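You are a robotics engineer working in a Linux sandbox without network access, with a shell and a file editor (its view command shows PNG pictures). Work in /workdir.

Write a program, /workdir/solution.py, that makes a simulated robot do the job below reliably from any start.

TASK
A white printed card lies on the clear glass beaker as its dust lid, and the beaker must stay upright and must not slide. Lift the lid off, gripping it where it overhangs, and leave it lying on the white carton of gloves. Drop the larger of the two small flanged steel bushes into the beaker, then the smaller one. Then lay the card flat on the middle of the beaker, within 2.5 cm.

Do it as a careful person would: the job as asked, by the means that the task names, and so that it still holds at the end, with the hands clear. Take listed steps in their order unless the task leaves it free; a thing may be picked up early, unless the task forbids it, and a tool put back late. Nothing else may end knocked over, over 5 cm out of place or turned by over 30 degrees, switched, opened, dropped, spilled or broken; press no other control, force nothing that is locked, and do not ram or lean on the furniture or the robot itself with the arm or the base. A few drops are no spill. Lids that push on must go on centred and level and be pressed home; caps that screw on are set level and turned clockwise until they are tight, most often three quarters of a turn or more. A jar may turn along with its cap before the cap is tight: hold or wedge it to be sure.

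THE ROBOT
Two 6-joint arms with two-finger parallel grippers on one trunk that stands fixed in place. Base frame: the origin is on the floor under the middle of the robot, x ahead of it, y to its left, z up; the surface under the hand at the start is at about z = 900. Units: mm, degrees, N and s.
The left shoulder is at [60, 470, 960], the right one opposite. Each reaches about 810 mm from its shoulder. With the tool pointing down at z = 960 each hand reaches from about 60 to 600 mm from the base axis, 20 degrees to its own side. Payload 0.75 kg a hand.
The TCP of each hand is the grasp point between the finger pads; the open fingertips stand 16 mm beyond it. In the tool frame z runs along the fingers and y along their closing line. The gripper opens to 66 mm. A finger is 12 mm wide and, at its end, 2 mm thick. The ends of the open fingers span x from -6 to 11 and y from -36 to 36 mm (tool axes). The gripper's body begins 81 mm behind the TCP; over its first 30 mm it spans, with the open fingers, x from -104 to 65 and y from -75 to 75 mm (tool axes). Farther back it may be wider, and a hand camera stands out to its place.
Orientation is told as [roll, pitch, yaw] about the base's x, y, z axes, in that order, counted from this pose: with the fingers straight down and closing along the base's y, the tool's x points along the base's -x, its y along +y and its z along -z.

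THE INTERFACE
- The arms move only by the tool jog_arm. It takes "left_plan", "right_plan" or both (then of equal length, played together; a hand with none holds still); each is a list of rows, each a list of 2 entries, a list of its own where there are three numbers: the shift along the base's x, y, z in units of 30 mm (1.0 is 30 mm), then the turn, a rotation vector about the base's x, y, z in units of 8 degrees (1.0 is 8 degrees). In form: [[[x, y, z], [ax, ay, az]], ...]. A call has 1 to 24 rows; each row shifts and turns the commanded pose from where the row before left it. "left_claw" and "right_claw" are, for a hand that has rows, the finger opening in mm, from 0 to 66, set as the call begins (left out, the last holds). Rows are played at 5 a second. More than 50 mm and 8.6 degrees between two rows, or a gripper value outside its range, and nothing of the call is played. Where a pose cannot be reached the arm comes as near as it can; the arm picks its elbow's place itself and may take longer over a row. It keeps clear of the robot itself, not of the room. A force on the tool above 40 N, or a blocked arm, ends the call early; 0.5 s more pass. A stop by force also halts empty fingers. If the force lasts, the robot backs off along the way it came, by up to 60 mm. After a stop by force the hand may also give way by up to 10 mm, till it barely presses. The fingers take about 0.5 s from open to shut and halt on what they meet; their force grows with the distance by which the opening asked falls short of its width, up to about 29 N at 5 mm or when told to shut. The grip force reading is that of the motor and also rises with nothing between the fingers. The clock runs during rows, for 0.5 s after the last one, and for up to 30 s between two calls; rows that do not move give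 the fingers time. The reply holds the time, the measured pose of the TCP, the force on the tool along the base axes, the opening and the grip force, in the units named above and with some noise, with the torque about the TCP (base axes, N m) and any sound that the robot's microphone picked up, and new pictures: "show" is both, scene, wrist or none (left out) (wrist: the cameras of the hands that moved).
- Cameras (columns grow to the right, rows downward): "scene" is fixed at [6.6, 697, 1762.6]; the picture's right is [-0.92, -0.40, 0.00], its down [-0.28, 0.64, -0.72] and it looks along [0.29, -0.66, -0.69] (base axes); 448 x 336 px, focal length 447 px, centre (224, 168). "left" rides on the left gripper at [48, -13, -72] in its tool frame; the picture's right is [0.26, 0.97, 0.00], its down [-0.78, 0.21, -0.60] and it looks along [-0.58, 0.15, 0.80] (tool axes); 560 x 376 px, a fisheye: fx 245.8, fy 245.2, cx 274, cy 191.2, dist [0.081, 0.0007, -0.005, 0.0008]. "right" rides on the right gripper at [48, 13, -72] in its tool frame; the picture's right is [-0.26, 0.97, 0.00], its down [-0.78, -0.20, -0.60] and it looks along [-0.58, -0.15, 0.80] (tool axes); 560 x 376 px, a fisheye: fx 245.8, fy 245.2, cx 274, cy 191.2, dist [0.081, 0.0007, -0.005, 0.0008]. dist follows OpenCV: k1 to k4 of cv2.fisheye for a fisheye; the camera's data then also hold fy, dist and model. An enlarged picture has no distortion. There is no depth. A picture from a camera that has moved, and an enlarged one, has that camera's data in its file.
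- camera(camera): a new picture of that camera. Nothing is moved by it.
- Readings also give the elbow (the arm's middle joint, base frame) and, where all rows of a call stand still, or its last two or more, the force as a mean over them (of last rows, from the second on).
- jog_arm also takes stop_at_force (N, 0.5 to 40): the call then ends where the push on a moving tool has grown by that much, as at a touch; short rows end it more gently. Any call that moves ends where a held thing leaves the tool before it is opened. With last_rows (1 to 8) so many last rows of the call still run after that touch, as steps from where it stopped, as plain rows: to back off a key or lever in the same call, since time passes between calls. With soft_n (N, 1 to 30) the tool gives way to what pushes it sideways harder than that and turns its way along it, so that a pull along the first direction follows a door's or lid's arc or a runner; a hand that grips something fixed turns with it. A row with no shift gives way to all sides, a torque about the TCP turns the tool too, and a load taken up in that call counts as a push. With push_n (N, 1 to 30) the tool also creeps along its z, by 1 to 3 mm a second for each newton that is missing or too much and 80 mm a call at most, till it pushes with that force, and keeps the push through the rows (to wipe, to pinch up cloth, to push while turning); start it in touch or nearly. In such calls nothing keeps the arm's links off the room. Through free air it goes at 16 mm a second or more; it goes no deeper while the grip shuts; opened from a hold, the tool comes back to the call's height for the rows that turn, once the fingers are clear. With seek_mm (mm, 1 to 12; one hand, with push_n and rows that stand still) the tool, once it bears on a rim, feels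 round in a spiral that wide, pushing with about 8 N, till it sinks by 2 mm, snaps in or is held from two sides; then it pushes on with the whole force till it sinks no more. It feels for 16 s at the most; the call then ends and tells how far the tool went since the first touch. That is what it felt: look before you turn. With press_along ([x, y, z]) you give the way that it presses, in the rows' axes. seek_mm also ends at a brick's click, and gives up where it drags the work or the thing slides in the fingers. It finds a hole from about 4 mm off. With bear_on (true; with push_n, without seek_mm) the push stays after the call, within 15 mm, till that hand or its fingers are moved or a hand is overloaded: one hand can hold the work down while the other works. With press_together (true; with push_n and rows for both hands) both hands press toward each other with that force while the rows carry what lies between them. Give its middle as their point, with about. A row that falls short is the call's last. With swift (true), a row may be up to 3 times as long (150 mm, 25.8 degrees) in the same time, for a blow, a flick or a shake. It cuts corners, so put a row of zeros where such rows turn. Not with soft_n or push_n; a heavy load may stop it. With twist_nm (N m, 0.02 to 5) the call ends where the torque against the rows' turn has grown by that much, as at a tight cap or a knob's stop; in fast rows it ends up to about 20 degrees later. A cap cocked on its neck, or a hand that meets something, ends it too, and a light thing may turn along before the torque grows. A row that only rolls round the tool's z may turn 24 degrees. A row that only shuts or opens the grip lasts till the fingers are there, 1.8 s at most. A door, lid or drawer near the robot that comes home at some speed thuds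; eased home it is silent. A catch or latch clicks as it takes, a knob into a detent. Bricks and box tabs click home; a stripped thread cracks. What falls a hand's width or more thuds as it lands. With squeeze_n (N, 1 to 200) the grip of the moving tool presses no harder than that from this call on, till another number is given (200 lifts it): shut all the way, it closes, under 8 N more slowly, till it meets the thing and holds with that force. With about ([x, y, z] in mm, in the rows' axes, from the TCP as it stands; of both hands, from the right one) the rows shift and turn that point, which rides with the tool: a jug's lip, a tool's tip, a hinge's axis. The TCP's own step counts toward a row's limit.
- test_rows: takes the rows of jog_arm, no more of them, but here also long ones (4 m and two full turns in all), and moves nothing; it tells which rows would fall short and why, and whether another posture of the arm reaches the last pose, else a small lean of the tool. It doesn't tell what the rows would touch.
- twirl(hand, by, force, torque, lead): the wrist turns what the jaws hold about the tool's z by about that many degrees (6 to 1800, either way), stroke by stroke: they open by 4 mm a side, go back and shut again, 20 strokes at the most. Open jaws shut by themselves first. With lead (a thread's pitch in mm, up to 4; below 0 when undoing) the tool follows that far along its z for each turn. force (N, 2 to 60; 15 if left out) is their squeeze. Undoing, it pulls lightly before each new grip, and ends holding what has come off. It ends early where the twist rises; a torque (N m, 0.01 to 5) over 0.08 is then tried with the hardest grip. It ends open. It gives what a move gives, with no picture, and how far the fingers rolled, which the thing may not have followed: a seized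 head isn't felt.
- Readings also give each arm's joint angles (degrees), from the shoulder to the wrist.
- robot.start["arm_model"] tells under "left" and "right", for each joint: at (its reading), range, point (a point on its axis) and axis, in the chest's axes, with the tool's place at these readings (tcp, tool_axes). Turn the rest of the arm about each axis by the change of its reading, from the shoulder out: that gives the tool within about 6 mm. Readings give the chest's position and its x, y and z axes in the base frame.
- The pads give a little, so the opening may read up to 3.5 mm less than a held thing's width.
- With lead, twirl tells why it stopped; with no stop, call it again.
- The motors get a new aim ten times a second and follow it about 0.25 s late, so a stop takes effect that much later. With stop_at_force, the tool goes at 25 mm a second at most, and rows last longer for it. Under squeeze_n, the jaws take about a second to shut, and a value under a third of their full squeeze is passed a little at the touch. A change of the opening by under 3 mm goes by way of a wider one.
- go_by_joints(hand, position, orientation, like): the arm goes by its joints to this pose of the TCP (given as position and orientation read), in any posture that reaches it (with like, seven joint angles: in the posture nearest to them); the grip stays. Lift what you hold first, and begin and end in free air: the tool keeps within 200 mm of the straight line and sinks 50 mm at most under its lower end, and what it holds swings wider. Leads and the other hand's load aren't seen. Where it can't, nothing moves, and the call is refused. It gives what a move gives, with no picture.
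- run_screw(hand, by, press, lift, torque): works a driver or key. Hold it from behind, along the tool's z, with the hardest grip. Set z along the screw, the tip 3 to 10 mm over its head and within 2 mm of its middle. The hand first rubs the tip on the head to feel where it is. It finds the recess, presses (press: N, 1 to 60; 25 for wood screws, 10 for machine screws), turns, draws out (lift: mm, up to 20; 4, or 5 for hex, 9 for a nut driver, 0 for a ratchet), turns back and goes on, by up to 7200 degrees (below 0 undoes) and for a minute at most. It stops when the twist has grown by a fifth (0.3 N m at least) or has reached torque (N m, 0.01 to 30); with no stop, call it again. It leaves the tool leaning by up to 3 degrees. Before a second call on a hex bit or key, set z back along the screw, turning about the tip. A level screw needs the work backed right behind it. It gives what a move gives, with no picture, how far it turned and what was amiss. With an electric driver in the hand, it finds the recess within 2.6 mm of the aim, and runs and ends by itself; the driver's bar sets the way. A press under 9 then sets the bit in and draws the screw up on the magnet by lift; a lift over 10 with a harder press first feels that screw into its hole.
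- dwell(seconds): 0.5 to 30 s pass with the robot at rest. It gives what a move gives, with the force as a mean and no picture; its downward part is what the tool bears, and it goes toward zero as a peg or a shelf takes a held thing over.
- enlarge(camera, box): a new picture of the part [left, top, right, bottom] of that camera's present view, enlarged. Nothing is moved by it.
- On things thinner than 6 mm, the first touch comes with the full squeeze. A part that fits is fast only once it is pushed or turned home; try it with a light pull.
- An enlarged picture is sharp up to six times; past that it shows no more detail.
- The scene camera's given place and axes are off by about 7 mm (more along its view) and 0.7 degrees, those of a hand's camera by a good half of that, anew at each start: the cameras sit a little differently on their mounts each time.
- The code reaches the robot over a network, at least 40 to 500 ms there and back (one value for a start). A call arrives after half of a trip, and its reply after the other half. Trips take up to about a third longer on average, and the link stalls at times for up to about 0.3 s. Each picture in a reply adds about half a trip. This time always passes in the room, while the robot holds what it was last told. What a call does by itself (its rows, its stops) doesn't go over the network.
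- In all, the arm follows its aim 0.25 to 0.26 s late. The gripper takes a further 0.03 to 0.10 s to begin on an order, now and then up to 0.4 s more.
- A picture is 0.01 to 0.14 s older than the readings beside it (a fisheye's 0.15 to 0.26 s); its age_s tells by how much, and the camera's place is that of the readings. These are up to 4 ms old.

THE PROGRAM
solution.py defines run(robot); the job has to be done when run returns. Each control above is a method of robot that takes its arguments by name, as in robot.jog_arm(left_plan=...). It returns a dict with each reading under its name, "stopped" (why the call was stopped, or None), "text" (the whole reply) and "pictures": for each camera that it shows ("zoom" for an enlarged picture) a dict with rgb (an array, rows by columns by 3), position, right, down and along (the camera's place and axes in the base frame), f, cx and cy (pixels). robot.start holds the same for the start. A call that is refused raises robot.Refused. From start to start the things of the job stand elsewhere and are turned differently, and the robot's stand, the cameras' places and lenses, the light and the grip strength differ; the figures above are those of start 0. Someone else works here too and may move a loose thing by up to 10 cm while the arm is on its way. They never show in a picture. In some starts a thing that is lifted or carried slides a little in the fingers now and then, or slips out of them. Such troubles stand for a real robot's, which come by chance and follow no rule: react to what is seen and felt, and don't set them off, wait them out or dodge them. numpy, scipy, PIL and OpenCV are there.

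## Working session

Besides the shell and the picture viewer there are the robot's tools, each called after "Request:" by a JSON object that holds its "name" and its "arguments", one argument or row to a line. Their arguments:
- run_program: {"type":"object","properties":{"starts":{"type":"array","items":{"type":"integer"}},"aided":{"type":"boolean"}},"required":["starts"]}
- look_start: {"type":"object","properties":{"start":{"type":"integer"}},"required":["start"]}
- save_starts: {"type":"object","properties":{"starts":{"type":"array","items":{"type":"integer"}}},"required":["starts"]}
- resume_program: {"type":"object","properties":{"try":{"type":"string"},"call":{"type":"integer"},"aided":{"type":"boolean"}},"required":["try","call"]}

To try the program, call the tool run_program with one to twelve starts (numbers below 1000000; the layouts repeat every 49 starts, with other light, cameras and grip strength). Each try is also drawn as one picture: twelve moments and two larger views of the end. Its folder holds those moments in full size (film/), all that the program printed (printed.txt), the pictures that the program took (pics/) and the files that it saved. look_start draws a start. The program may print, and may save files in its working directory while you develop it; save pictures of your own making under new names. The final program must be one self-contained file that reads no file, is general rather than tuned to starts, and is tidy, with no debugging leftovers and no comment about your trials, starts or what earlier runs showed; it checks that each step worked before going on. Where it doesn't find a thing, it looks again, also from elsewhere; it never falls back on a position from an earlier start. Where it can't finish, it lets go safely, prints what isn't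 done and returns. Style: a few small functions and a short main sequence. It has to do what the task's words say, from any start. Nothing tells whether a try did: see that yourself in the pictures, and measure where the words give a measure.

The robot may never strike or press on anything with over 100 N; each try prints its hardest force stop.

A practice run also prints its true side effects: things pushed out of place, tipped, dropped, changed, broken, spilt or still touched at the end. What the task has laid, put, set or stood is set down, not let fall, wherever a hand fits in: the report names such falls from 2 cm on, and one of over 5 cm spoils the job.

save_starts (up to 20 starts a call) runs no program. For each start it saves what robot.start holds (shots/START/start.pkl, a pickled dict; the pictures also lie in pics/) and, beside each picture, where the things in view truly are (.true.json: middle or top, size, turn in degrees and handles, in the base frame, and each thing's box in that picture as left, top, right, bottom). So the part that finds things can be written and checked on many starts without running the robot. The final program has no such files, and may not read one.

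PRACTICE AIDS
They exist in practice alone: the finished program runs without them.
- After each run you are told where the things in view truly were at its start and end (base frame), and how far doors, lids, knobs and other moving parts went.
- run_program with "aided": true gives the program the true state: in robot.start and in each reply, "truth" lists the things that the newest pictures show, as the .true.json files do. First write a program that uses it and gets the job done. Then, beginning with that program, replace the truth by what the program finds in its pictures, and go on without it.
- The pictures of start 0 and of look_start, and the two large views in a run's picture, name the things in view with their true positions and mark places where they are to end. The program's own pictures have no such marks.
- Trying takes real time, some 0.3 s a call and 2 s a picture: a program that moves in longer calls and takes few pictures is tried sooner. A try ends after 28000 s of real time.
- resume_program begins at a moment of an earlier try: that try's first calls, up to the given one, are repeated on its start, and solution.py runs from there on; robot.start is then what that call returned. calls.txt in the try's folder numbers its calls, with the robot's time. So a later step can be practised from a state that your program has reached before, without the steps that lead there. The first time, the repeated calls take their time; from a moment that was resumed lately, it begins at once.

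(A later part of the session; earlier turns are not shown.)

Request:
{"name": "run_program", "arguments": {
  "starts": [18,19,20,21,22,23,24,25,26,27,28,29],
  "aided": true
}}

```text
start 18: the program ran to its end; ended at 747 s after 251 calls; force stops 0; side effects: none; picture: runs/013_start18/film.png
truly, at the start (base frame, mm): batch card middle [493.0, -50.0, 996.0], turned 180.0 degrees; box of nitrile gloves middle [407.0, -306.0, 933.0], turned 62.0 degrees; large flanged bush middle [297.0, -63.0, 911.0], turned -146.0 degrees; lab beaker middle [493.0, -52.0, 947.0], turned 90.0 degrees; small flanged bush middle [403.0, -99.0, 910.0], turned 167.0 degrees; green pass bin middle [343.0, 350.0, 927.0], turned 90.0 degrees; ink pad middle [618.0, 455.0, 908.0], turned -90.0 degrees; green circuit board middle [599.0, -219.0, 910.0], turned 93.0 degrees; small silver module middle [598.0, -318.0, 918.0], turned 93.0 degrees; green circuit board middle [599.0, -145.0, 910.0], turned 94.0 degrees; cleaning sponge middle [620.0, 660.0, 916.0]; small silver module middle [598.0, -373.0, 918.0], turned 91.0 degrees
truly, at the end (base frame, mm): batch card middle [492.0, -52.0, 996.0], turned 180.0 degrees; box of nitrile gloves middle [407.0, -306.0, 933.0], turned 62.0 degrees; large flanged bush middle [496.0, -36.0, 916.0], turned 160.0 degrees; lab beaker middle [494.0, -51.0, 947.0], turned 90.0 degrees; small flanged bush middle [490.0, -66.0, 913.0], turned 138.0 degrees; green pass bin middle [343.0, 350.0, 927.0], turned 90.0 degrees; small silver module middle [598.0, -483.0, 918.0], turned 87.0 degrees; small silver module middle [598.0, -428.0, 918.0], turned 89.0 degrees; ink pad middle [618.0, 455.0, 908.0], turned -90.0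 degrees; small silver module middle [598.0, -373.0, 918.0], turned 91.0 degrees; small silver module middle [598.0, -318.0, 918.0], turned 93.0 degrees; black module tray middle [628.0, -400.0, 906.0], turned 90.0 degrees; small silver module middle [658.0, -483.0, 918.0], turned 88.0 degrees; small silver module middle [658.0, -428.0, 918.0], turned 90.0 degrees
truly, parts that move: tools drawer slides from 0 (shut) to 340 (open) mm: 0 at the start, 0 to 0 on the way, 0 at the end; bench scale tare button slides from 0 (shut) to 2 (open) mm: -0 at the start, -0 to -0 on the way, -0 at the end; gauge plunger slides from 0 (shut) to 20 (open) mm: -0 at the start, -0 to -0 on the way, -0 at the end; shims drawer slides from 0 (shut) to 340 (open) mm: 0 at the start, 0 to 0 on the way, 0 at the end; marking press lever turns from 0 (shut) to 80 (open) degrees: -0 at the start, -0 to -0 on the way, -0 at the end; press ram slides from -1 (shut) to 52 (open) mm: -0 at the start, -0 to -0 on the way, -0 at the end; spares drawer slides from 0 (shut) to 340 (open) mm: 0 at the start, 0 to 0 on the way, 0 at the end
Trouble: the right camera has too few good views of the card
Done.

start 19: the program ran to its end; ended at 1085 s after 321 calls; force stops 0; side effects: none; picture: runs/013_start19/film.png
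truly, at the start (base frame, mm): batch card middle [513.0, 98.0, 996.0], turned -125.0 degrees; box of nitrile gloves middle [318.0, -284.0, 933.0], turned -101.0 degrees; large flanged bush middle [237.0, 73.0, 911.0], turned -15.0 degrees; lab beaker middle [514.0, 97.0, 947.0], turned 145.0 degrees; small flanged bush middle [299.0, 144.0, 910.0], turned 66.0 degrees; small silver module middle [542.0, -433.0, 918.0], turned 87.0 degrees; small silver module middle [542.0, -378.0, 918.0], turned 89.0 degrees; red reject bin middle [522.0, 230.0, 927.0], turned 90.0 degrees; green pass bin middle [287.0, 400.0, 927.0], turned 90.0 degrees; small silver module middle [542.0, -323.0, 918.0], turned 91.0 degrees; small silver module middle [602.0, -433.0, 918.0], turned 88.0 degrees; black module tray middle [572.0, -350.0, 906.0], turned 90.0 degrees; small silver module middle [602.0, -378.0, 918.0], turned 90.0 degrees; small silver module middle [542.0, -268.0, 918.0], turned 93.0 degrees; green circuit board middle [543.0, -21.0, 910.0], turned 86.0 degrees; small silver module middle [602.0, -323.0, 918.0], turned 92.0 degrees
truly, at the end (base frame, mm): batch card middle [513.0, 98.0, 996.0], turned -125.0 degrees; box of nitrile gloves middle [318.0, -284.0, 933.0], turned -101.0 degrees; large flanged bush middle [237.0, 73.0, 911.0], turned -15.0 degrees; lab beaker middle [514.0, 97.0, 947.0], turned 145.0 degrees; small flanged bush middle [299.0, 144.0, 910.0], turned 66.0 degrees; green pass bin middle [287.0, 400.0, 927.0], turned 90.0 degrees; ink pad middle [562.0, 505.0, 908.0], turned -90.0 degrees; small silver module middle [542.0, -433.0, 918.0], turned 87.0 degrees; small silver module middle [542.0, -378.0, 918.0], turned 89.0 degrees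; small silver module middle [542.0, -323.0, 918.0], turned 91.0 degrees; red reject bin middle [522.0, 230.0, 927.0], turned 90.0 degrees; rubber stamp middle [627.0, 345.0, 936.0], turned 94.0 degrees; small silver module middle [602.0, -433.0, 918.0], turned 88.0 degrees; black module tray middle [572.0, -350.0, 906.0], turned 90.0 degrees; small silver module middle [542.0, -268.0, 918.0], turned 93.0 degrees
truly, parts that move: tools drawer slides from 0 (shut) to 340 (open) mm: 0 at the start, 0 to 0 on the way, 0 at the end; bench scale tare button slides from 0 (shut) to 2 (open) mm: -0 at the start, -0 to -0 on the way, -0 at the end; gauge plunger slides from 0 (shut) to 20 (open) mm: -0 at the start, -0 to -0 on the way, -0 at the end; marking press lever turns from 0 (shut) to 80 (open) degrees: -0 at the start, -0 to -0 on the way, -0 at the end; press ram slides from -1 (shut) to 52 (open) mm: -0 at the start, -0 to -0 on the way, -0 at the end; shims drawer slides from 0 (shut) to 340 (open) mm: 0 at the start, 0 to 0 on the way, 0 at the end; height gauge slide slides from 0 (shut) to 80 (open) mm: 80 at the start, 80 to 80 on the way, 80 at the end
Trouble: the left camera has too few good views of the card
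Trouble: the left camera has too few good views of the card
Trouble: the left camera has too few good views of the card
Trouble: the right camera has too few good views of the card
Not done: find the things; lay the card on the carton; drop the large bush into the beaker; drop the small bush into the beaker; lay the card on the middle of the beaker

start 20: the program ran to its end; ended at 743 s after 329 calls; force stops 1, the hardest at 46 N; side effects: none; picture: runs/013_start20/film.png
truly, at the start (base frame, mm): batch card middle [491.0, 38.0, 996.0], turned -104.0 degrees; box of nitrile gloves middle [306.0, -282.0, 933.0], turned -1.0 degrees; large flanged bush middle [313.0, -106.0, 911.0], turned -100.0 degrees; lab beaker middle [493.0, 38.0, 947.0], turned 166.0 degrees; small flanged bush middle [311.0, 69.0, 910.0], turned -17.0 degrees; green pass bin middle [276.0, 350.0, 927.0], turned 90.0 degrees; red reject bin middle [511.0, 180.0, 927.0], turned 90.0 degrees; green circuit board middle [532.0, -145.0, 910.0], turned 94.0 degrees; green circuit board middle [532.0, -71.0, 910.0], turned 86.0 degrees; green circuit board middle [532.0, -219.0, 910.0], turned 93.0 degrees; blue board tray middle [561.0, -145.0, 904.0], turned 90.0 degrees; small silver module middle [531.0, -318.0, 918.0], turned 93.0 degrees; green circuit board middle [590.0, -145.0, 910.0], turned 91.0 degrees; green circuit board middle [590.0, -71.0, 910.0], turned 92.0 degrees; shims drawer middle [392.0, -215.0, 763.0], slid to 0.0 (shut 0.0, open 340.0); tools drawer middle [392.0, 226.0, 763.0], slid to 0.0 (shut 0.0, open 340.0)
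truly, at the end (base frame, mm): batch card middle [491.0, 38.0, 996.0], turned -104.0 degrees; box of nitrile gloves middle [289.0, -266.0, 933.0], turned 0.0 degrees; large flanged bush middle [313.0, -106.0, 911.0], turned -100.0 degrees; lab beaker middle [493.0, 38.0, 947.0], turned 166.0 degrees; small flanged bush middle [311.0, 69.0, 910.0], turned -17.0 degrees; green pass bin middle [276.0, 350.0, 927.0], turned 90.0 degrees; bench brush middle [400.0, 660.0, 917.0], turned 175.0 degrees; ink pad middle [551.0, 455.0, 908.0], turned -90.0 degrees; cleaning sponge middle [570.0, 660.0, 916.0]; rubber stamp middle [616.0, 295.0, 936.0], turned 94.0 degrees
truly, parts that move: shims drawer slides from 0 (shut) to 340 (open) mm: 0 at the start, 0 to 0 on the way, 0 at the end; tools drawer slides from 0 (shut) to 340 (open) mm: 0 at the start, 0 to 0 on the way, 0 at the end; bench scale tare button slides from 0 (shut) to 2 (open) mm: -0 at the start, -0 to -0 on the way, -0 at the end; gauge plunger slides from 0 (shut) to 20 (open) mm: -0 at the start, -0 to -0 on the way, -0 at the end; marking press lever turns from 0 (shut) to 80 (open) degrees: -0 at the start, -0 to -0 on the way, -0 at the end; press ram slides from -1 (shut) to 52 (open) mm: -0 at the start, -0 to -0 on the way, -0 at the end
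Trouble: the right camera has too few good views of the card
Trouble: the right camera has too few good views of the card
Trouble: the right camera has too few good views of the card
Trouble: the right arm was stopped: stopped in row 5 (right hand): the force on the tool passed its limit at 46 N (the readings are from after the stop); the commanded pose is now the measured one
Trouble: the right hand stays 57 mm short of its aim
Trouble: the right hand stays 62 mm short of its aim
Trouble: the right hand stays 63 mm short of its aim
Trouble: the right hand stays 61 mm short of its aim
Not done: find the things; lay the card on the carton; drop the large bush into the beaker; drop the small bush into the beaker; lay the card on the middle of the beaker

start 21: the program ran to its end; ended at 956 s after 306 calls; force stops 0; side effects: none; picture: runs/013_start21/film.png
truly, at the start (base frame, mm): batch card middle [545.0, 1.0, 996.0], turned -73.0 degrees; box of nitrile gloves middle [427.0, -353.0, 933.0], turned -104.0 degrees; large flanged bush middle [310.0, -78.0, 911.0], turned -112.0 degrees; lab beaker middle [547.0, 2.0, 947.0], turned -163.0 degrees; small flanged bush middle [290.0, -11.0, 910.0], turned -123.0 degrees; green pass bin middle [362.0, 300.0, 927.0], turned 90.0 degrees; bench brush middle [450.0, 610.0, 917.0], turned 175.0 degrees; ink pad middle [637.0, 405.0, 908.0], turned -90.0 degrees; cleaning sponge middle [620.0, 610.0, 916.0]; green circuit board middle [618.0, -195.0, 910.0], turned 94.0 degrees; green circuit board middle [618.0, -269.0, 910.0], turned 93.0 degrees; green circuit board middle [618.0, -121.0, 910.0], turned 86.0 degrees
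truly, at the end (base frame, mm): batch card middle [545.0, 1.0, 996.0], turned -73.0 degrees; box of nitrile gloves middle [427.0, -353.0, 933.0], turned -104.0 degrees; large flanged bush middle [310.0, -78.0, 911.0], turned -112.0 degrees; lab beaker middle [547.0, 2.0, 947.0], turned -163.0 degrees; small flanged bush middle [290.0, -11.0, 910.0], turned -123.0 degrees; bench brush middle [450.0, 610.0, 917.0], turned 175.0 degrees; green pass bin middle [362.0, 300.0, 927.0], turned 90.0 degrees; small silver module middle [617.0, -477.0, 918.0], turned 89.0 degrees; ink pad middle [637.0, 405.0, 908.0], turned -90.0 degrees; small silver module middle [617.0, -532.0, 918.0], turned 87.0 degrees; small silver module middle [617.0, -422.0, 918.0], turned 91.0 degrees; cleaning sponge middle [620.0, 610.0, 916.0]; small silver module middle [617.0, -367.0, 918.0], turned 93.0 degrees
truly, parts that move: gauge plunger slides from 0 (shut) to 20 (open) mm: -0 at the start, -0 to -0 on the way, -0 at the end; bench scale tare button slides from 0 (shut) to 2 (open) mm: -0 at the start, -0 to -0 on the way, -0 at the end; marking press lever turns from 0 (shut) to 80 (open) degrees: -0 at the start, -0 to -0 on the way, -0 at the end; tools drawer slides from 0 (shut) to 340 (open) mm: 0 at the start, 0 to 0 on the way, 0 at the end; press ram slides from -1 (shut) to 52 (open) mm: -0 at the start, -0 to -0 on the way, -0 at the end; shims drawer slides from 0 (shut) to 340 (open) mm: 0 at the start, 0 to 0 on the way, 0 at the end; height gauge slide slides from 0 (shut) to 80 (open) mm: 80 at the start, 80 to 80 on the way, 80 at the end
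Trouble: the right camera has too few good views of the card
Trouble: the right camera has too few good views of the card
Trouble: the left camera has too few good views of the card
Trouble: the right camera has too few good views of the card
Not done: find the things; lay the card on the carton; drop the large bush into the beaker; drop the small bush into the beaker; lay the card on the middle of the beaker

start 22: the program ran to its end; ended at 934 s after 289 calls; force stops 0; side effects: none; picture: runs/013_start22/film.png
truly, at the start (base frame, mm): batch card middle [559.0, 36.0, 996.0], turned 79.0 degrees; box of nitrile gloves middle [393.0, -372.0, 933.0], turned -171.0 degrees; large flanged bush middle [340.0, -34.0, 911.0], turned 23.0 degrees; lab beaker middle [557.0, 36.0, 947.0], turned -11.0 degrees; small flanged bush middle [356.0, -85.0, 910.0], turned 103.0 degrees; green pass bin middle [374.0, 350.0, 927.0], turned 90.0 degrees; bench brush middle [450.0, 660.0, 917.0], turned 175.0 degrees; ink pad middle [649.0, 455.0, 908.0], turned -90.0 degrees
truly, at the end (base frame, mm): batch card middle [559.0, 36.0, 996.0], turned 79.0 degrees; box of nitrile gloves middle [393.0, -372.0, 933.0], turned -171.0 degrees; large flanged bush middle [340.0, -34.0, 911.0], turned 23.0 degrees; lab beaker middle [557.0, 36.0, 947.0], turned -11.0 degrees; small flanged bush middle [356.0, -85.0, 910.0], turned 103.0 degrees; ink pad middle [649.0, 455.0, 908.0], turned -90.0 degrees; small silver module middle [629.0, -483.0, 918.0], turned 87.0 degrees; small silver module middle [629.0, -428.0, 918.0], turned 89.0 degrees; small silver module middle [629.0, -373.0, 918.0], turned 91.0 degrees
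truly, parts that move: tools drawer slides from 0 (shut) to 340 (open) mm: 0 at the start, 0 to 0 on the way, 0 at the end; gauge plunger slides from 0 (shut) to 20 (open) mm: -0 at the start, -0 to -0 on the way, -0 at the end; bench scale tare button slides from 0 (shut) to 2 (open) mm: -0 at the start, -0 to -0 on the way, -0 at the end; marking press lever turns from 0 (shut) to 80 (open) degrees: -0 at the start, -0 to -0 on the way, -0 at the end; press ram slides from -1 (shut) to 52 (open) mm: -0 at the start, -0 to -0 on the way, -0 at the end; shims drawer slides from 0 (shut) to 340 (open) mm: 0 at the start, 0 to 0 on the way, 0 at the end
Trouble: the left camera has too few good views of the card
Trouble: the right camera has too few good views of the card
Trouble: the right camera has too few good views of the card
Trouble: the right camera has too few good views of the card
Not done: find the things; lay the card on the carton; drop the large bush into the beaker; drop the small bush into the beaker; lay the card on the middle of the beaker

start 23: the program ran to its end; ended at 933 s after 339 calls; force stops 0; side effects: none; picture: runs/013_start23/film.png
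truly, at the start (base frame, mm): batch card middle [481.0, -122.0, 996.0], turned 93.0 degrees; box of nitrile gloves middle [362.0, -326.0, 933.0], turned -177.0 degrees; large flanged bush middle [336.0, -144.0, 911.0], turned 109.0 degrees; lab beaker middle [479.0, -122.0, 947.0], turned 4.0 degrees; small flanged bush middle [253.0, 151.0, 910.0], turned 56.0 degrees; green pass bin middle [350.0, 372.0, 927.0], turned 90.0 degrees; bench brush middle [400.0, 660.0, 917.0], turned 175.0 degrees; small silver module middle [605.0, -296.0, 918.0], turned 93.0 degrees; small silver module middle [605.0, -351.0, 918.0], turned 91.0 degrees; ink pad middle [625.0, 477.0, 908.0], turned -90.0 degrees; green circuit board middle [606.0, -197.0, 910.0], turned 93.0 degrees; small silver module middle [605.0, -406.0, 918.0], turned 89.0 degrees; cleaning sponge middle [570.0, 660.0, 916.0]; green circuit board middle [606.0, -123.0, 910.0], turned 94.0 degrees; small silver module middle [605.0, -461.0, 918.0], turned 87.0 degrees; black module tray middle [635.0, -378.0, 906.0], turned 90.0 degrees
truly, at the end (base frame, mm): batch card middle [481.0, -122.0, 996.0], turned 93.0 degrees; box of nitrile gloves middle [362.0, -326.0, 933.0], turned -177.0 degrees; large flanged bush middle [336.0, -144.0, 911.0], turned 109.0 degrees; lab beaker middle [479.0, -122.0, 947.0], turned 4.0 degrees; small flanged bush middle [253.0, 151.0, 910.0], turned 56.0 degrees; ink pad middle [625.0, 477.0, 908.0], turned -90.0 degrees
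truly, parts that move: shims drawer slides from 0 (shut) to 340 (open) mm: 0 at the start, 0 to 0 on the way, 0 at the end; tools drawer slides from 0 (shut) to 340 (open) mm: 0 at the start, 0 to 0 on the way, 0 at the end; bench scale tare button slides from 0 (shut) to 2 (open) mm: -0 at the start, -0 to -0 on the way, -0 at the end; gauge plunger slides from 0 (shut) to 20 (open) mm: -0 at the start, -0 to -0 on the way, -0 at the end; marking press lever turns from 0 (shut) to 80 (open) degrees: -0 at the start, -0 to -0 on the way, -0 at the end; press ram slides from -1 (shut) to 52 (open) mm: -0 at the start, -0 to -0 on the way, -0 at the end; height gauge slide slides from 0 (shut) to 80 (open) mm: 80 at the start, 80 to 80 on the way, 80 at the end; green test key slides from 0 (shut) to 4 (open) mm: -0 at the start, -0 to -0 on the way, -0 at the end
Trouble: the right camera has too few good views of the card
Trouble: the right camera has too few good views of the card
Trouble: the right camera has too few good views of the card
Trouble: the right camera has too few good views of the card
Not done: find the things; lay the card on the carton; drop the large bush into the beaker; drop the small bush into the beaker; lay the card on the middle of the beaker

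start 24: the program ran to its end; ended at 791 s after 264 calls; force stops 0; side effects: none; picture: runs/013_start24/film.png
truly, at the start (base frame, mm): batch card middle [552.0, 28.0, 996.0], turned -86.0 degrees; box of nitrile gloves middle [369.0, -309.0, 933.0], turned -59.0 degrees; large flanged bush middle [243.0, -106.0, 911.0], turned -1.0 degrees; lab beaker middle [554.0, 28.0, 947.0], turned -176.0 degrees; small flanged bush middle [269.0, 113.0, 910.0], turned -141.0 degrees; green pass bin middle [304.0, 350.0, 927.0], turned 90.0 degrees; bench brush middle [400.0, 660.0, 917.0], turned 175.0 degrees; green circuit board middle [560.0, -145.0, 910.0], turned 94.0 degrees; ink pad middle [579.0, 455.0, 908.0], turned -90.0 degrees; green circuit board middle [560.0, -219.0, 910.0], turned 93.0 degrees; green circuit board middle [560.0, -71.0, 910.0], turned 86.0 degrees; small silver module middle [559.0, -318.0, 918.0], turned 93.0 degrees; blue board tray middle [589.0, -145.0, 904.0], turned 90.0 degrees; green circuit board middle [618.0, -145.0, 910.0], turned 91.0 degrees; small silver module middle [559.0, -373.0, 918.0], turned 91.0 degrees; cleaning sponge middle [570.0, 660.0, 916.0]
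truly, at the end (base frame, mm): batch card middle [552.0, 28.0, 996.0], turned -86.0 degrees; box of nitrile gloves middle [369.0, -309.0, 933.0], turned -59.0 degrees; large flanged bush middle [243.0, -106.0, 911.0], turned -1.0 degrees; lab beaker middle [554.0, 28.0, 947.0], turned -176.0 degrees; small flanged bush middle [269.0, 113.0, 910.0], turned -141.0 degrees; green pass bin middle [304.0, 350.0, 927.0], turned 90.0 degrees; bench brush middle [400.0, 660.0, 917.0], turned 175.0 degrees; ink pad middle [579.0, 455.0, 908.0], turned -90.0 degrees; small silver module middle [559.0, -483.0, 918.0], turned 87.0 degrees; small silver module middle [559.0, -428.0, 918.0], turned 89.0 degrees; small silver module middle [559.0, -373.0, 918.0], turned 91.0 degrees; cleaning sponge middle [570.0, 660.0, 916.0]; small silver module middle [559.0, -318.0, 918.0], turned 93.0 degrees
truly, parts that move: shims drawer slides from 0 (shut) to 340 (open) mm: 0 at the start, 0 to 0 on the way, 0 at the end; bench scale tare button slides from 0 (shut) to 2 (open) mm: -0 at the start, -0 to -0 on the way, -0 at the end; gauge plunger slides from 0 (shut) to 20 (open) mm: -0 at the start, -0 to -0 on the way, -0 at the end; marking press lever turns from 0 (shut) to 80 (open) degrees: -0 at the start, -0 to -0 on the way, -0 at the end; tools drawer slides from 0 (shut) to 340 (open) mm: 0 at the start, 0 to 0 on the way, 0 at the end; press ram slides from -1 (shut) to 52 (open) mm: -0 at the start, -0 to -0 on the way, -0 at the end; height gauge slide slides from 0 (shut) to 80 (open) mm: 80 at the start, 80 to 80 on the way, 80 at the end
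Trouble: the right camera has too few good views of the card
Trouble: the right camera has too few good views of the card
Trouble: the right camera has too few good views of the card
Trouble: the right camera has too few good views of the card
Not done: find the things; lay the card on the carton; drop the large bush into the beaker; drop the small bush into the beaker; lay the card on the middle of the beaker

start 25: the program ran to its end; ended at 510 s after 207 calls; force stops 2, the hardest at 50 N; side effects: glove box is still touched; picture: runs/013_start25/film.png
truly, at the start (base frame, mm): batch card middle [485.0, 39.0, 996.0], turned -57.0 degrees; box of nitrile gloves middle [338.0, -349.0, 933.0], turned 6.0 degrees; large flanged bush middle [231.0, 37.0, 911.0], turned -2.0 degrees; lab beaker middle [486.0, 40.0, 947.0], turned -147.0 degrees; small flanged bush middle [379.0, 86.0, 910.0], turned -115.0 degrees; green pass bin middle [312.0, 350.0, 927.0], turned 90.0 degrees; small silver module middle [567.0, -483.0, 918.0], turned 87.0 degrees; small silver module middle [567.0, -428.0, 918.0], turned 89.0 degrees; small silver module middle [567.0, -373.0, 918.0], turned 91.0 degrees; red reject bin middle [547.0, 180.0, 927.0], turned 90.0 degrees; small silver module middle [567.0, -318.0, 918.0], turned 93.0 degrees; black module tray middle [597.0, -400.0, 906.0], turned 90.0 degrees; small silver module middle [627.0, -483.0, 918.0], turned 88.0 degrees; small silver module middle [627.0, -428.0, 918.0], turned 90.0 degrees; small silver module middle [627.0, -373.0, 918.0], turned 92.0 degrees; green circuit board middle [568.0, -71.0, 910.0], turned 86.0 degrees
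truly, at the end (base frame, mm): batch card middle [485.0, 39.0, 996.0], turned -57.0 degrees; box of nitrile gloves middle [329.0, -372.0, 933.0], turned 2.0 degrees; large flanged bush middle [231.0, 37.0, 911.0], turned -2.0 degrees; lab beaker middle [486.0, 40.0, 947.0], turned -147.0 degrees; small flanged bush middle [379.0, 86.0, 910.0], turned -115.0 degrees; small silver module middle [567.0, -479.0, 918.0], turned 86.0 degrees; small silver module middle [567.0, -427.0, 918.0], turned 89.0 degrees; small silver module middle [567.0, -372.0, 918.0], turned 91.0 degrees; black module tray middle [597.0, -400.0, 906.0], turned 90.0 degrees; small silver module middle [627.0, -483.0, 918.0], turned 88.0 degrees; small silver module middle [567.0, -317.0, 918.0], turned 93.0 degrees; small silver module middle [627.0, -428.0, 918.0], turned 90.0 degrees; small silver module middle [627.0, -373.0, 918.0], turned 92.0 degrees; green pass bin middle [312.0, 350.0, 927.0], turned 90.0 degrees; bench brush middle [400.0, 660.0, 917.0], turned 175.0 degrees; green circuit board middle [568.0, -219.0, 910.0], turned 93.0 degrees
truly, parts that move: shims drawer slides from 0 (shut) to 340 (open) mm: 0 at the start, 0 to 0 on the way, 0 at the end; tools drawer slides from 0 (shut) to 340 (open) mm: 0 at the start, 0 to 0 on the way, 0 at the end; bench scale tare button slides from 0 (shut) to 2 (open) mm: -0 at the start, -0 to -0 on the way, -0 at the end; gauge plunger slides from 0 (shut) to 20 (open) mm: -0 at the start, -0 to -0 on the way, -0 at the end; marking press lever turns from 0 (shut) to 80 (open) degrees: -0 at the start, -0 to -0 on the way, -0 at the end; height gauge slide slides from 0 (shut) to 80 (open) mm: 80 at the start, 80 to 80 on the way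, 80 at the end; press ram slides from -1 (shut) to 52 (open) mm: -0 at the start, -0 to -0 on the way, -0 at the end; pressure regulator knob turns from 0 (shut) to 270 (open) degrees: 225 at the start, 225 to 225 on the way, 225 at the end
Trouble: the right camera has too few good views of the card
Trouble: the right camera has too few good views of the card
Trouble: the right arm was stopped: stopped in row 6 (right hand): the force on the tool passed its limit at 50 N (the readings are from after the stop); the commanded pose is now the measured one
Trouble: the right hand stays 31 mm short of its aim
Trouble: the right hand stays 44 mm short of its aim
Trouble: the right hand stays 46 mm short of its aim
Trouble: the right hand stays 44 mm short of its aim
Trouble: the right arm was stopped: stopped in row 2 (right hand): the force on the tool passed its limit at 40 N (the readings are from after the stop); the commanded pose is now the measured one
Not done: find the things; lay the card on the carton; drop the large bush into the beaker; drop the small bush into the beaker; lay the card on the middle of the beaker

start 26: the program ran to its end; ended at 696 s after 223 calls; force stops 0; side effects: none; picture: runs/013_start26/film.png
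truly, at the start (base frame, mm): batch card middle [516.0, -27.0, 996.0], turned 76.0 degrees; box of nitrile gloves middle [408.0, -213.0, 933.0], turned -119.0 degrees; large flanged bush middle [336.0, 19.0, 911.0], turned -160.0 degrees; lab beaker middle [514.0, -27.0, 947.0], turned -14.0 degrees; small flanged bush middle [316.0, 91.0, 910.0], turned -152.0 degrees; green pass bin middle [350.0, 378.0, 927.0], turned 90.0 degrees; bench brush middle [400.0, 660.0, 917.0], turned 175.0 degrees; ink pad middle [625.0, 483.0, 908.0], turned -90.0 degrees; cleaning sponge middle [570.0, 660.0, 916.0]; green circuit board middle [606.0, -117.0, 910.0], turned 94.0 degrees; green circuit board middle [606.0, -43.0, 910.0], turned 86.0 degrees; green circuit board middle [606.0, -191.0, 910.0], turned 93.0 degrees; shims drawer middle [392.0, -215.0, 763.0], slid to 0.0 (shut 0.0, open 340.0)
truly, at the end (base frame, mm): batch card middle [516.0, -27.0, 996.0], turned 76.0 degrees; box of nitrile gloves middle [408.0, -213.0, 933.0], turned -119.0 degrees; large flanged bush middle [336.0, 19.0, 911.0], turned -160.0 degrees; lab beaker middle [514.0, -27.0, 947.0], turned -14.0 degrees; small flanged bush middle [316.0, 91.0, 910.0], turned -152.0 degrees; small silver module middle [605.0, -455.0, 918.0], turned 87.0 degrees; small silver module middle [605.0, -400.0, 918.0], turned 89.0 degrees; small silver module middle [605.0, -345.0, 918.0], turned 91.0 degrees; green pass bin middle [350.0, 378.0, 927.0], turned 90.0 degrees; small silver module middle [605.0, -289.0, 918.0], turned 93.0 degrees; small silver module middle [665.0, -455.0, 918.0], turned 88.0 degrees; black module tray middle [635.0, -372.0, 906.0], turned 90.0 degrees
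truly, parts that move: shims drawer slides from 0 (shut) to 340 (open) mm: 0 at the start, 0 to 0 on the way, 0 at the end; tools drawer slides from 0 (shut) to 340 (open) mm: 0 at the start, 0 to 0 on the way, 0 at the end; bench scale tare button slides from 0 (shut) to 2 (open) mm: -0 at the start, -0 to -0 on the way, -0 at the end; gauge plunger slides from 0 (shut) to 20 (open) mm: -0 at the start, -0 to -0 on the way, -0 at the end; marking press lever turns from 0 (shut) to 80 (open) degrees: -0 at the start, -0 to -0 on the way, -0 at the end; press ram slides from -1 (shut) to 52 (open) mm: -0 at the start, -0 to -0 on the way, -0 at the end; height gauge slide slides from 0 (shut) to 80 (open) mm: 80 at the start, 80 to 80 on the way, 80 at the end
Trouble: the left camera has too few good views of the card
Trouble: the left camera has too few good views of the card
Trouble: the left arm was stopped: stopped in row 15 (left hand): the arm was blocked; the commanded pose is now the measured one
Trouble: the left arm was stopped: stopped in row 24 (left hand): the arm was blocked; the commanded pose is now the measured one
Not done: find the things; lay the card on the carton; drop the large bush into the beaker; drop the small bush into the beaker; lay the card on the middle of the beaker

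start 27: the program ran to its end; ended at 930 s after 304 calls; force stops 0; side effects: none; picture: runs/013_start27/film.png
truly, at the start (base frame, mm): batch card middle [472.0, -123.0, 996.0], turned 147.0 degrees; box of nitrile gloves middle [307.0, -364.0, 933.0], turned 6.0 degrees; large flanged bush middle [272.0, -60.0, 911.0], turned -100.0 degrees; lab beaker middle [471.0, -124.0, 947.0], turned 57.0 degrees; small flanged bush middle [262.0, 67.0, 910.0], turned -27.0 degrees; bench brush middle [400.0, 610.0, 917.0], turned 175.0 degrees; green pass bin middle [318.0, 300.0, 927.0], turned 90.0 degrees; green circuit board middle [574.0, -269.0, 910.0], turned 93.0 degrees; small silver module middle [573.0, -368.0, 918.0], turned 93.0 degrees; green circuit board middle [574.0, -195.0, 910.0], turned 94.0 degrees; ink pad middle [593.0, 405.0, 908.0], turned -90.0 degrees; small silver module middle [573.0, -423.0, 918.0], turned 91.0 degrees; cleaning sponge middle [570.0, 610.0, 916.0]; green circuit board middle [574.0, -121.0, 910.0], turned 86.0 degrees; blue board tray middle [603.0, -195.0, 904.0], turned 90.0 degrees; small silver module middle [573.0, -478.0, 918.0], turned 89.0 degrees
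truly, at the end (base frame, mm): batch card middle [472.0, -123.0, 996.0], turned 147.0 degrees; box of nitrile gloves middle [307.0, -364.0, 933.0], turned 6.0 degrees; large flanged bush middle [272.0, -60.0, 911.0], turned -100.0 degrees; lab beaker middle [471.0, -124.0, 947.0], turned 57.0 degrees; small flanged bush middle [262.0, 67.0, 910.0], turned -27.0 degrees; green pass bin middle [318.0, 300.0, 927.0], turned 90.0 degrees; small silver module middle [573.0, -478.0, 918.0], turned 89.0 degrees; small silver module middle [573.0, -533.0, 918.0], turned 87.0 degrees; ink pad middle [593.0, 405.0, 908.0], turned -90.0 degrees; small silver module middle [573.0, -423.0, 918.0], turned 91.0 degrees; cleaning sponge middle [570.0, 610.0, 916.0]; small silver module middle [573.0, -368.0, 918.0], turned 93.0 degrees; black module tray middle [603.0, -450.0, 906.0], turned 90.0 degrees; small silver module middle [633.0, -478.0, 918.0], turned 90.0 degrees; small silver module middle [633.0, -533.0, 918.0], turned 88.0 degrees; small silver module middle [633.0, -423.0, 918.0], turned 92.0 degrees
truly, parts that move: shims drawer slides from 0 (shut) to 340 (open) mm: 0 at the start, 0 to 0 on the way, 0 at the end; bench scale tare button slides from 0 (shut) to 2 (open) mm: -0 at the start, -0 to -0 on the way, -0 at the end; gauge plunger slides from 0 (shut) to 20 (open) mm: -0 at the start, -0 to -0 on the way, -0 at the end; tools drawer slides from 0 (shut) to 340 (open) mm: 0 at the start, 0 to 0 on the way, 0 at the end; marking press lever turns from 0 (shut) to 80 (open) degrees: -0 at the start, -0 to -0 on the way, -0 at the end; press ram slides from -1 (shut) to 52 (open) mm: -0 at the start, -0 to -0 on the way, -0 at the end
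Trouble: the right camera has too few good views of the card
Trouble: the right camera has too few good views of the card
Trouble: the right camera has too few good views of the card
Trouble: the right camera has too few good views of the card
Not done: find the things; lay the card on the carton; drop the large bush into the beaker; drop the small bush into the beaker; lay the card on the middle of the beaker

start 28: the program ran to its end; ended at 701 s after 230 calls; force stops 0; side effects: none; picture: runs/013_start28/film.png
truly, at the start (base frame, mm): batch card middle [495.0, 3.0, 996.0], turned 178.0 degrees; box of nitrile gloves middle [412.0, -288.0, 933.0], turned 32.0 degrees; large flanged bush middle [395.0, -12.0, 911.0], turned -30.0 degrees; lab beaker middle [495.0, 1.0, 947.0], turned 88.0 degrees; small flanged bush middle [308.0, -46.0, 910.0], turned -96.0 degrees; green pass bin middle [398.0, 400.0, 927.0], turned 90.0 degrees; bench brush middle [400.0, 710.0, 917.0], turned 175.0 degrees; shims drawer middle [392.0, -165.0, 763.0], slid to 0.0 (shut 0.0, open 340.0); cleaning sponge middle [570.0, 710.0, 916.0]; ink pad middle [673.0, 505.0, 908.0], turned -90.0 degrees
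truly, at the end (base frame, mm): batch card middle [495.0, 3.0, 996.0], turned 178.0 degrees; box of nitrile gloves middle [412.0, -288.0, 933.0], turned 32.0 degrees; large flanged bush middle [395.0, -12.0, 911.0], turned -30.0 degrees; lab beaker middle [495.0, 1.0, 947.0], turned 88.0 degrees; small flanged bush middle [308.0, -46.0, 910.0], turned -96.0 degrees; small silver module middle [653.0, -433.0, 918.0], turned 87.0 degrees; small silver module middle [653.0, -378.0, 918.0], turned 89.0 degrees; ink pad middle [673.0, 505.0, 908.0], turned -90.0 degrees
truly, parts that move: shims drawer slides from 0 (shut) to 340 (open) mm: 0 at the start, 0 to 0 on the way, 0 at the end; tools drawer slides from 0 (shut) to 340 (open) mm: 0 at the start, 0 to 0 on the way, 0 at the end; gauge plunger slides from 0 (shut) to 20 (open) mm: -0 at the start, -0 to -0 on the way, -0 at the end; marking press lever turns from 0 (shut) to 80 (open) degrees: -0 at the start, -0 to -0 on the way, -0 at the end; press ram slides from -1 (shut) to 52 (open) mm: -0 at the start, -0 to -0 on the way, -0 at the end; height gauge slide slides from 0 (shut) to 80 (open) mm: 80 at the start, 80 to 80 on the way, 80 at the end; bench scale tare button slides from 0 (shut) to 2 (open) mm: -0 at the start, -0 to -0 on the way, -0 at the end; red emergency stop slides from 0 (shut) to 8 (open) mm: 0 at the start, 0 to 0 on the way, 0 at the end
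Trouble: the right camera has too few good views of the card
Trouble: the right camera has too few good views of the card
Trouble: the right camera has too few good views of the card
Trouble: the card is nowhere to be seen
Not done: find the things; lay the card on the carton; drop the large bush into the beaker; drop the small bush into the beaker; lay the card on the middle of the beaker

start 29: the program ran to its end; ended at 1221 s after 348 calls; force stops 0; side effects: none; picture: runs/013_start29/film.png
truly, at the start (base frame, mm): batch card middle [503.0, 1.0, 996.0], turned 150.0 degrees; box of nitrile gloves middle [413.0, -337.0, 933.0], turned 0.0 degrees; large flanged bush middle [261.0, -183.0, 911.0], turned -76.0 degrees; lab beaker middle [502.0, -1.0, 947.0], turned 60.0 degrees; small flanged bush middle [275.0, 59.0, 910.0], turned 151.0 degrees; bench brush middle [400.0, 610.0, 917.0], turned 175.0 degrees; green pass bin middle [313.0, 300.0, 927.0], turned 90.0 degrees; green circuit board middle [569.0, -195.0, 910.0], turned 94.0 degrees; green circuit board middle [569.0, -269.0, 910.0], turned 93.0 degrees; green circuit board middle [569.0, -121.0, 910.0], turned 86.0 degrees; ink pad middle [588.0, 405.0, 908.0], turned -90.0 degrees; cleaning sponge middle [570.0, 610.0, 916.0]; blue board tray middle [598.0, -195.0, 904.0], turned 90.0 degrees; small silver module middle [568.0, -368.0, 918.0], turned 93.0 degrees; green circuit board middle [627.0, -195.0, 910.0], turned 91.0 degrees; green circuit board middle [627.0, -121.0, 910.0], turned 92.0 degrees
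truly, at the end (base frame, mm): batch card middle [503.0, 1.0, 996.0], turned 150.0 degrees; box of nitrile gloves middle [413.0, -337.0, 933.0], turned 0.0 degrees; large flanged bush middle [261.0, -183.0, 911.0], turned -76.0 degrees; lab beaker middle [502.0, -1.0, 947.0], turned 60.0 degrees; small flanged bush middle [275.0, 59.0, 910.0], turned 151.0 degrees; small silver module middle [568.0, -478.0, 918.0], turned 89.0 degrees; small silver module middle [568.0, -423.0, 918.0], turned 91.0 degrees; small silver module middle [568.0, -533.0, 918.0], turned 87.0 degrees; bench brush middle [400.0, 610.0, 917.0], turned 175.0 degrees; green pass bin middle [313.0, 300.0, 927.0], turned 90.0 degrees; small silver module middle [568.0, -368.0, 918.0], turned 93.0 degrees; black module tray middle [598.0, -450.0, 906.0], turned 90.0 degrees; ink pad middle [588.0, 405.0, 908.0], turned -90.0 degrees; small silver module middle [628.0, -478.0, 918.0], turned 90.0 degrees; small silver module middle [628.0, -423.0, 918.0], turned 92.0 degrees; small silver module middle [628.0, -533.0, 918.0], turned 88.0 degrees
truly, parts that move: shims drawer slides from 0 (shut) to 340 (open) mm: 0 at the start, 0 to 0 on the way, 0 at the end; bench scale tare button slides from 0 (shut) to 2 (open) mm: -0 at the start, -0 to -0 on the way, -0 at the end; gauge plunger slides from 0 (shut) to 20 (open) mm: -0 at the start, -0 to -0 on the way, -0 at the end; tools drawer slides from 0 (shut) to 340 (open) mm: 0 at the start, 0 to 0 on the way, 0 at the end; marking press lever turns from 0 (shut) to 80 (open) degrees: -0 at the start, -0 to -0 on the way, -0 at the end; press ram slides from -1 (shut) to 52 (open) mm: -0 at the start, -0 to -0 on the way, -0 at the end; pressure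 regulator knob turns from 0 (shut) to 270 (open) degrees: 225 at the start, 225 to 225 on the way, 225 at the end; height gauge slide slides from 0 (shut) to 80 (open) mm: 80 at the start, 80 to 80 on the way, 80 at the end
Trouble: the right camera has too few good views of the card
Trouble: the left camera has too few good views of the card
Trouble: the left camera has too few good views of the card
Trouble: the left camera has too few good views of the card
Not done: find the things; lay the card on the carton; drop the large bush into the beaker; drop the small bush into the beaker; lay the card on the middle of the beaker
```

```bash
cd /workdir; grep -E "< match|< adjust|> calib" runs/013_start22/notes.txt | head -8 | cut -c1-150; for s in 20 25 26; do echo == $s; grep -B3 -m1 "stopped" runs/013_start$s/notes.txt | cut -c1-170;  tail -1 runs/013_start$s/notes.txt | cut -c1-260; done
```

```text
  75.8  106 < match (view#30, card<[558.6  55.5 997. ] 0.0> ERR[-0.4 19.5  0. ]) -> (0.96, <[549.9  42.5 997. ] 82.0>) cpu 0.1
  83.1  115 > calibrate ((right, left), card<[549.9  42.5 997. ] 82.0> ERR[-9.1  6.5  0. ])
  91.0  129 < match (view#35, card<[549.9  42.5 997. ] 82.0> ERR[-9.1  6.5  0. ]) -> (0.73, <[565.6  60.  997. ] -104.0>) cpu 0.1
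  91.0  130 < adjust (card<[538.3  14.2 997. ] -99.3> ERR[-20.7 -21.8   0. ]) -> None cpu 0.2
 108.2  152 < match (view#39, card<[538.3  14.2 997. ] -99.3> ERR[-20.7 -21.8   0. ]) -> (0.57, <[569.1 -26.1 997. ] -11.3>) cpu 0.1
 118.1  164 < match (view#42, card<[538.3  14.2 997. ] -99.3> ERR[-20.7 -21.8   0. ]) -> (0.98, <[539.4  20.6 997. ] -99.3>) cpu 0.1
 118.1  164 < adjust (card<[563.7  23.4 997. ] -102.0> ERR[  4.7 -12.6   0. ]) -> None cpu 0.1
 129.0  176 < match (view#45, card<[563.7  23.4 997. ] -102.0> ERR[  4.7 -12.6   0. ]) -> (0.99, <[563.3  21.3 997. ] -102.0>) cpu 0.1
== 20
 709.7  791     #292 r 14 claw 66 [235.1, -207.6, 1082.5] F [-10.4, -2.0, -3.1] open 66.0 0.0  ['right hand out of reach, approached as far as the arm can: row 1 (row 1: 
 709.7  791       miss [-250.2 -159.2 -117. ] q [  18.   -6.  136. -104.  -91.  199.] dq [ -33.3  -32.4   90.   -96.  -167.3  264. ]
 709.7  792 < match (view#293, card<[381.8 126.  997. ] 98.7> ERR[-109.2   88.     0. ]) -> (0.27, <[426.4 179.  997. ] -125.3>) cpu 0.1
 711.4  793     #294 r 24 claw 66 [174.8, -215.5, 1079.3] F [-4.7, 3.2, -2.5] open 66.0 0.2 {'stopped': 'stopped in row 5 (right hand): the force on the tool passed its l
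 743.2  817 cal {'right': array([ -0.2,   2.2,   2.3, -21. , -12.8,  23.8, -15.4,  -2.3,   9.8,   0.4,  -1.1,  -0.3]), 'left': array([0., 0., 0., 0., 0., 0., 0., 0., 0., 0., 0., 0.])} cpu 18.388624618
== 25
 485.1  560     #180 r 24 claw 66 [430.9, -435.7, 1051.9] F [12.0, 7.3, 0.6] open 66.0 0.2  ['right hand out of reach, approached as far as the arm can: row 9 (row 9: joi
 486.3  561     #181 r 9 claw 66 [422.1, -449.8, 1045.6] F [-5.1, -3.0, 0.5] open 66.0 0.0  ['right hand out of reach, approached as far as the arm can: row 3 (row 3: joi
 486.3  561       miss [ -74.8  -40.9 -159.1] q [  28.   14.   92.  131.  -88. -175.] dq [  19.6   -1.4   42.5  131.4 -175.8 -175.4]
 488.3  564     #183 r 24 claw 66 [364.2, -488.4, 993.5] F [-4.9, 1.4, 6.6] open 64.2 0.0 {'stopped': 'stopped in row 6 (right hand): the force on the tool passed its lim
 509.7  592 cal {'right': array([0., 0., 0., 0., 0., 0., 0., 0., 0., 0., 0., 0.]), 'left': array([0., 0., 0., 0., 0., 0., 0., 0., 0., 0., 0., 0.])} cpu 14.306285437
== 26
 562.7  643 > locate (., card<[501.8 -14.2 997. ] 77.3> ERR[-14.2  12.8   0. ], 995)
 562.7  643 > inspect (., card<[501.8 -14.2 997. ] 77.3> ERR[-14.2  12.8   0. ])
 568.8  649     #177 l 24 claw 66 [400.3, 343.5, 1339.4] F [6.3, -1.6, 19.1] open 65.9 0.0  
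 573.1  652     #178 l 15 claw 66 [482.2, 503.1, 1272.2] F [0.2, -0.7, 0.9] open 65.9 0.0 {'stopped': 'stopped in row 15 (left hand): the arm was blocked; the commanded p
 695.8  793 cal {'right': array([ 0. , -0.1,  0.1,  0.7,  0.2,  3.6, -0.2, -2.7,  8.7,  0.3,  0.1,  0.1]), 'left': array([0., 0., 0., 0., 0., 0., 0., 0., 0., 0., 0., 0.])} cpu 18.779475283
```

```bash
cd /workdir && grep -B14 -A3 -m1 "stopped" runs/013_start26/notes.txt | grep -E "#|miss" | grep -v match | cut -c1-135; echo; grep -B5 "stopped in row 24" runs/013_start26/notes.txt | grep -E "#|miss"| head -5 | cut -c1-135; echo; for s in 20 25; do grep -B3 -m1 "out of reach" runs/013_start$s/notes.txt | grep -E "#|miss"| cut -c1-330; done
```

```text
 550.2  624     #171 l 24 claw 66 [319.6, 148.8, 1486.8] F [7.6, -3.4, 18.9] open 65.9 0.0  
 554.2  628     #172 l 16 claw 66 [248.8, 120.1, 1436.2] F [-3.0, 2.3, -16.8] open 65.9 0.0  
 554.2  628       miss [ 74.6  43.9 -62. ] q [-37.  60.   5. -29. 112. -48.] dq [ 26.1  36.6 -54.7 -51.9  48.7  -5.6]
 560.3  637     #174 l 24 claw 66 [214.7, 179.1, 1461.6] F [-1.8, 1.1, -21.3] open 65.9 0.1  
 562.7  640     #175 l 8 claw 66 [215.9, 185.6, 1464.8] F [-2.0, 2.3, -15.5] open 65.9 0.0  
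 562.7  640       miss [ 5.9 71.9  6.3] q [-37.  47.   5.  -9. 119.  65.] dq [ 11.7  18.2 -38.  -15.1  41.9  -3. ]
 568.8  649     #177 l 24 claw 66 [400.3, 343.5, 1339.4] F [6.3, -1.6, 19.1] open 65.9 0.0  
 573.1  652     #178 l 15 claw 66 [482.2, 503.1, 1272.2] F [0.2, -0.7, 0.9] open 65.9 0.0 {'stopped': 'stopped in row 15 (left hand): t

 676.6  772     #217 l 24 claw 66 [466.3, 590.6, 1266.3] F [5.9, 0.4, -1.4] open 65.9 0.0 {'stops so far': 1} ['left hand out of reach,
 681.6  777     #218 l 21 claw 66 [480.8, 342.3, 1242.6] F [20.9, -2.3, 29.4] open 65.9 0.0 {'stops so far': 1} ['stops so far: 1']
 681.6  777       miss [-42.3 199.2 125.1] q [ -5.  45.  -9. -34. 127.  40.] dq [ 17.9   6.4 -48.    3.6  47.7 -91.3]
 681.6  779 < match (view#219, card<[513.3 -25.5 997. ] 75.9> ERR[-2.7  1.5  0. ]) -> (0.68, <[494.9  -0.7 997. ] -106.1>) cpu 0.1
 687.7  786     #220 l 24 claw 66 [417.9, 265.2, 1285.4] F [-0.7, 0.7, -11.4] open 65.9 0.1 {'stops so far': 1} ['stops so far: 1']

 524.7  571     #177 r 24 claw 66 [349.8, 9.6, 1324.5] F [5.4, 19.3, 8.5] open 66.0 0.0  
 530.1  575     #178 r 24 claw 66 [411.9, -68.2, 1306.7] F [10.8, 14.4, 11.3] open 66.0 0.1  
 535.5  579     #179 r 24 claw 66 [466.8, -176.5, 1310.5] F [13.5, 7.8, 5.1] open 66.0 0.0  
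 538.0  581     #180 r 14 claw 66 [480.2, -218.7, 1310.8] F [15.5, 5.2, 4.5] open 66.0 0.0  ['right hand out of reach, approached as far as the arm can: row 9 (row 9: joint 6 at its end (1 is at the shoulder); short by 4.0 mm and 2.0 degrees)']
 105.8  145       miss [-2.   4.1 -1.4] q [ 76.  43.  32. -49.  93. -66.] dq [ 0.   1.  -2.   1.1  0.7 -1.1]
 105.8  146 < match (view#40, card<[177.4 -19.  997. ] 153.6> ERR[-307.6  -58.     0. ]) -> (0.41, <[205.3  42.3 997. ] -98.4>) cpu 0.1
 111.5  150     #41 r 24 claw 66 [293.3, -115.5, 1476.5] F [1.2, 11.7, 13.0] open 66.0 0.0  
 114.8  153     #42 r 24 claw 66 [215.0, -191.8, 1452.6] F [2.1, 6.9, 12.1] open 66.0 0.1  ["right hand out of reach, approached as far as the arm can: row 13 (row 13: the arm can't take that pose from this posture; short by 4.0 mm and 2.0 degrees)"]
```

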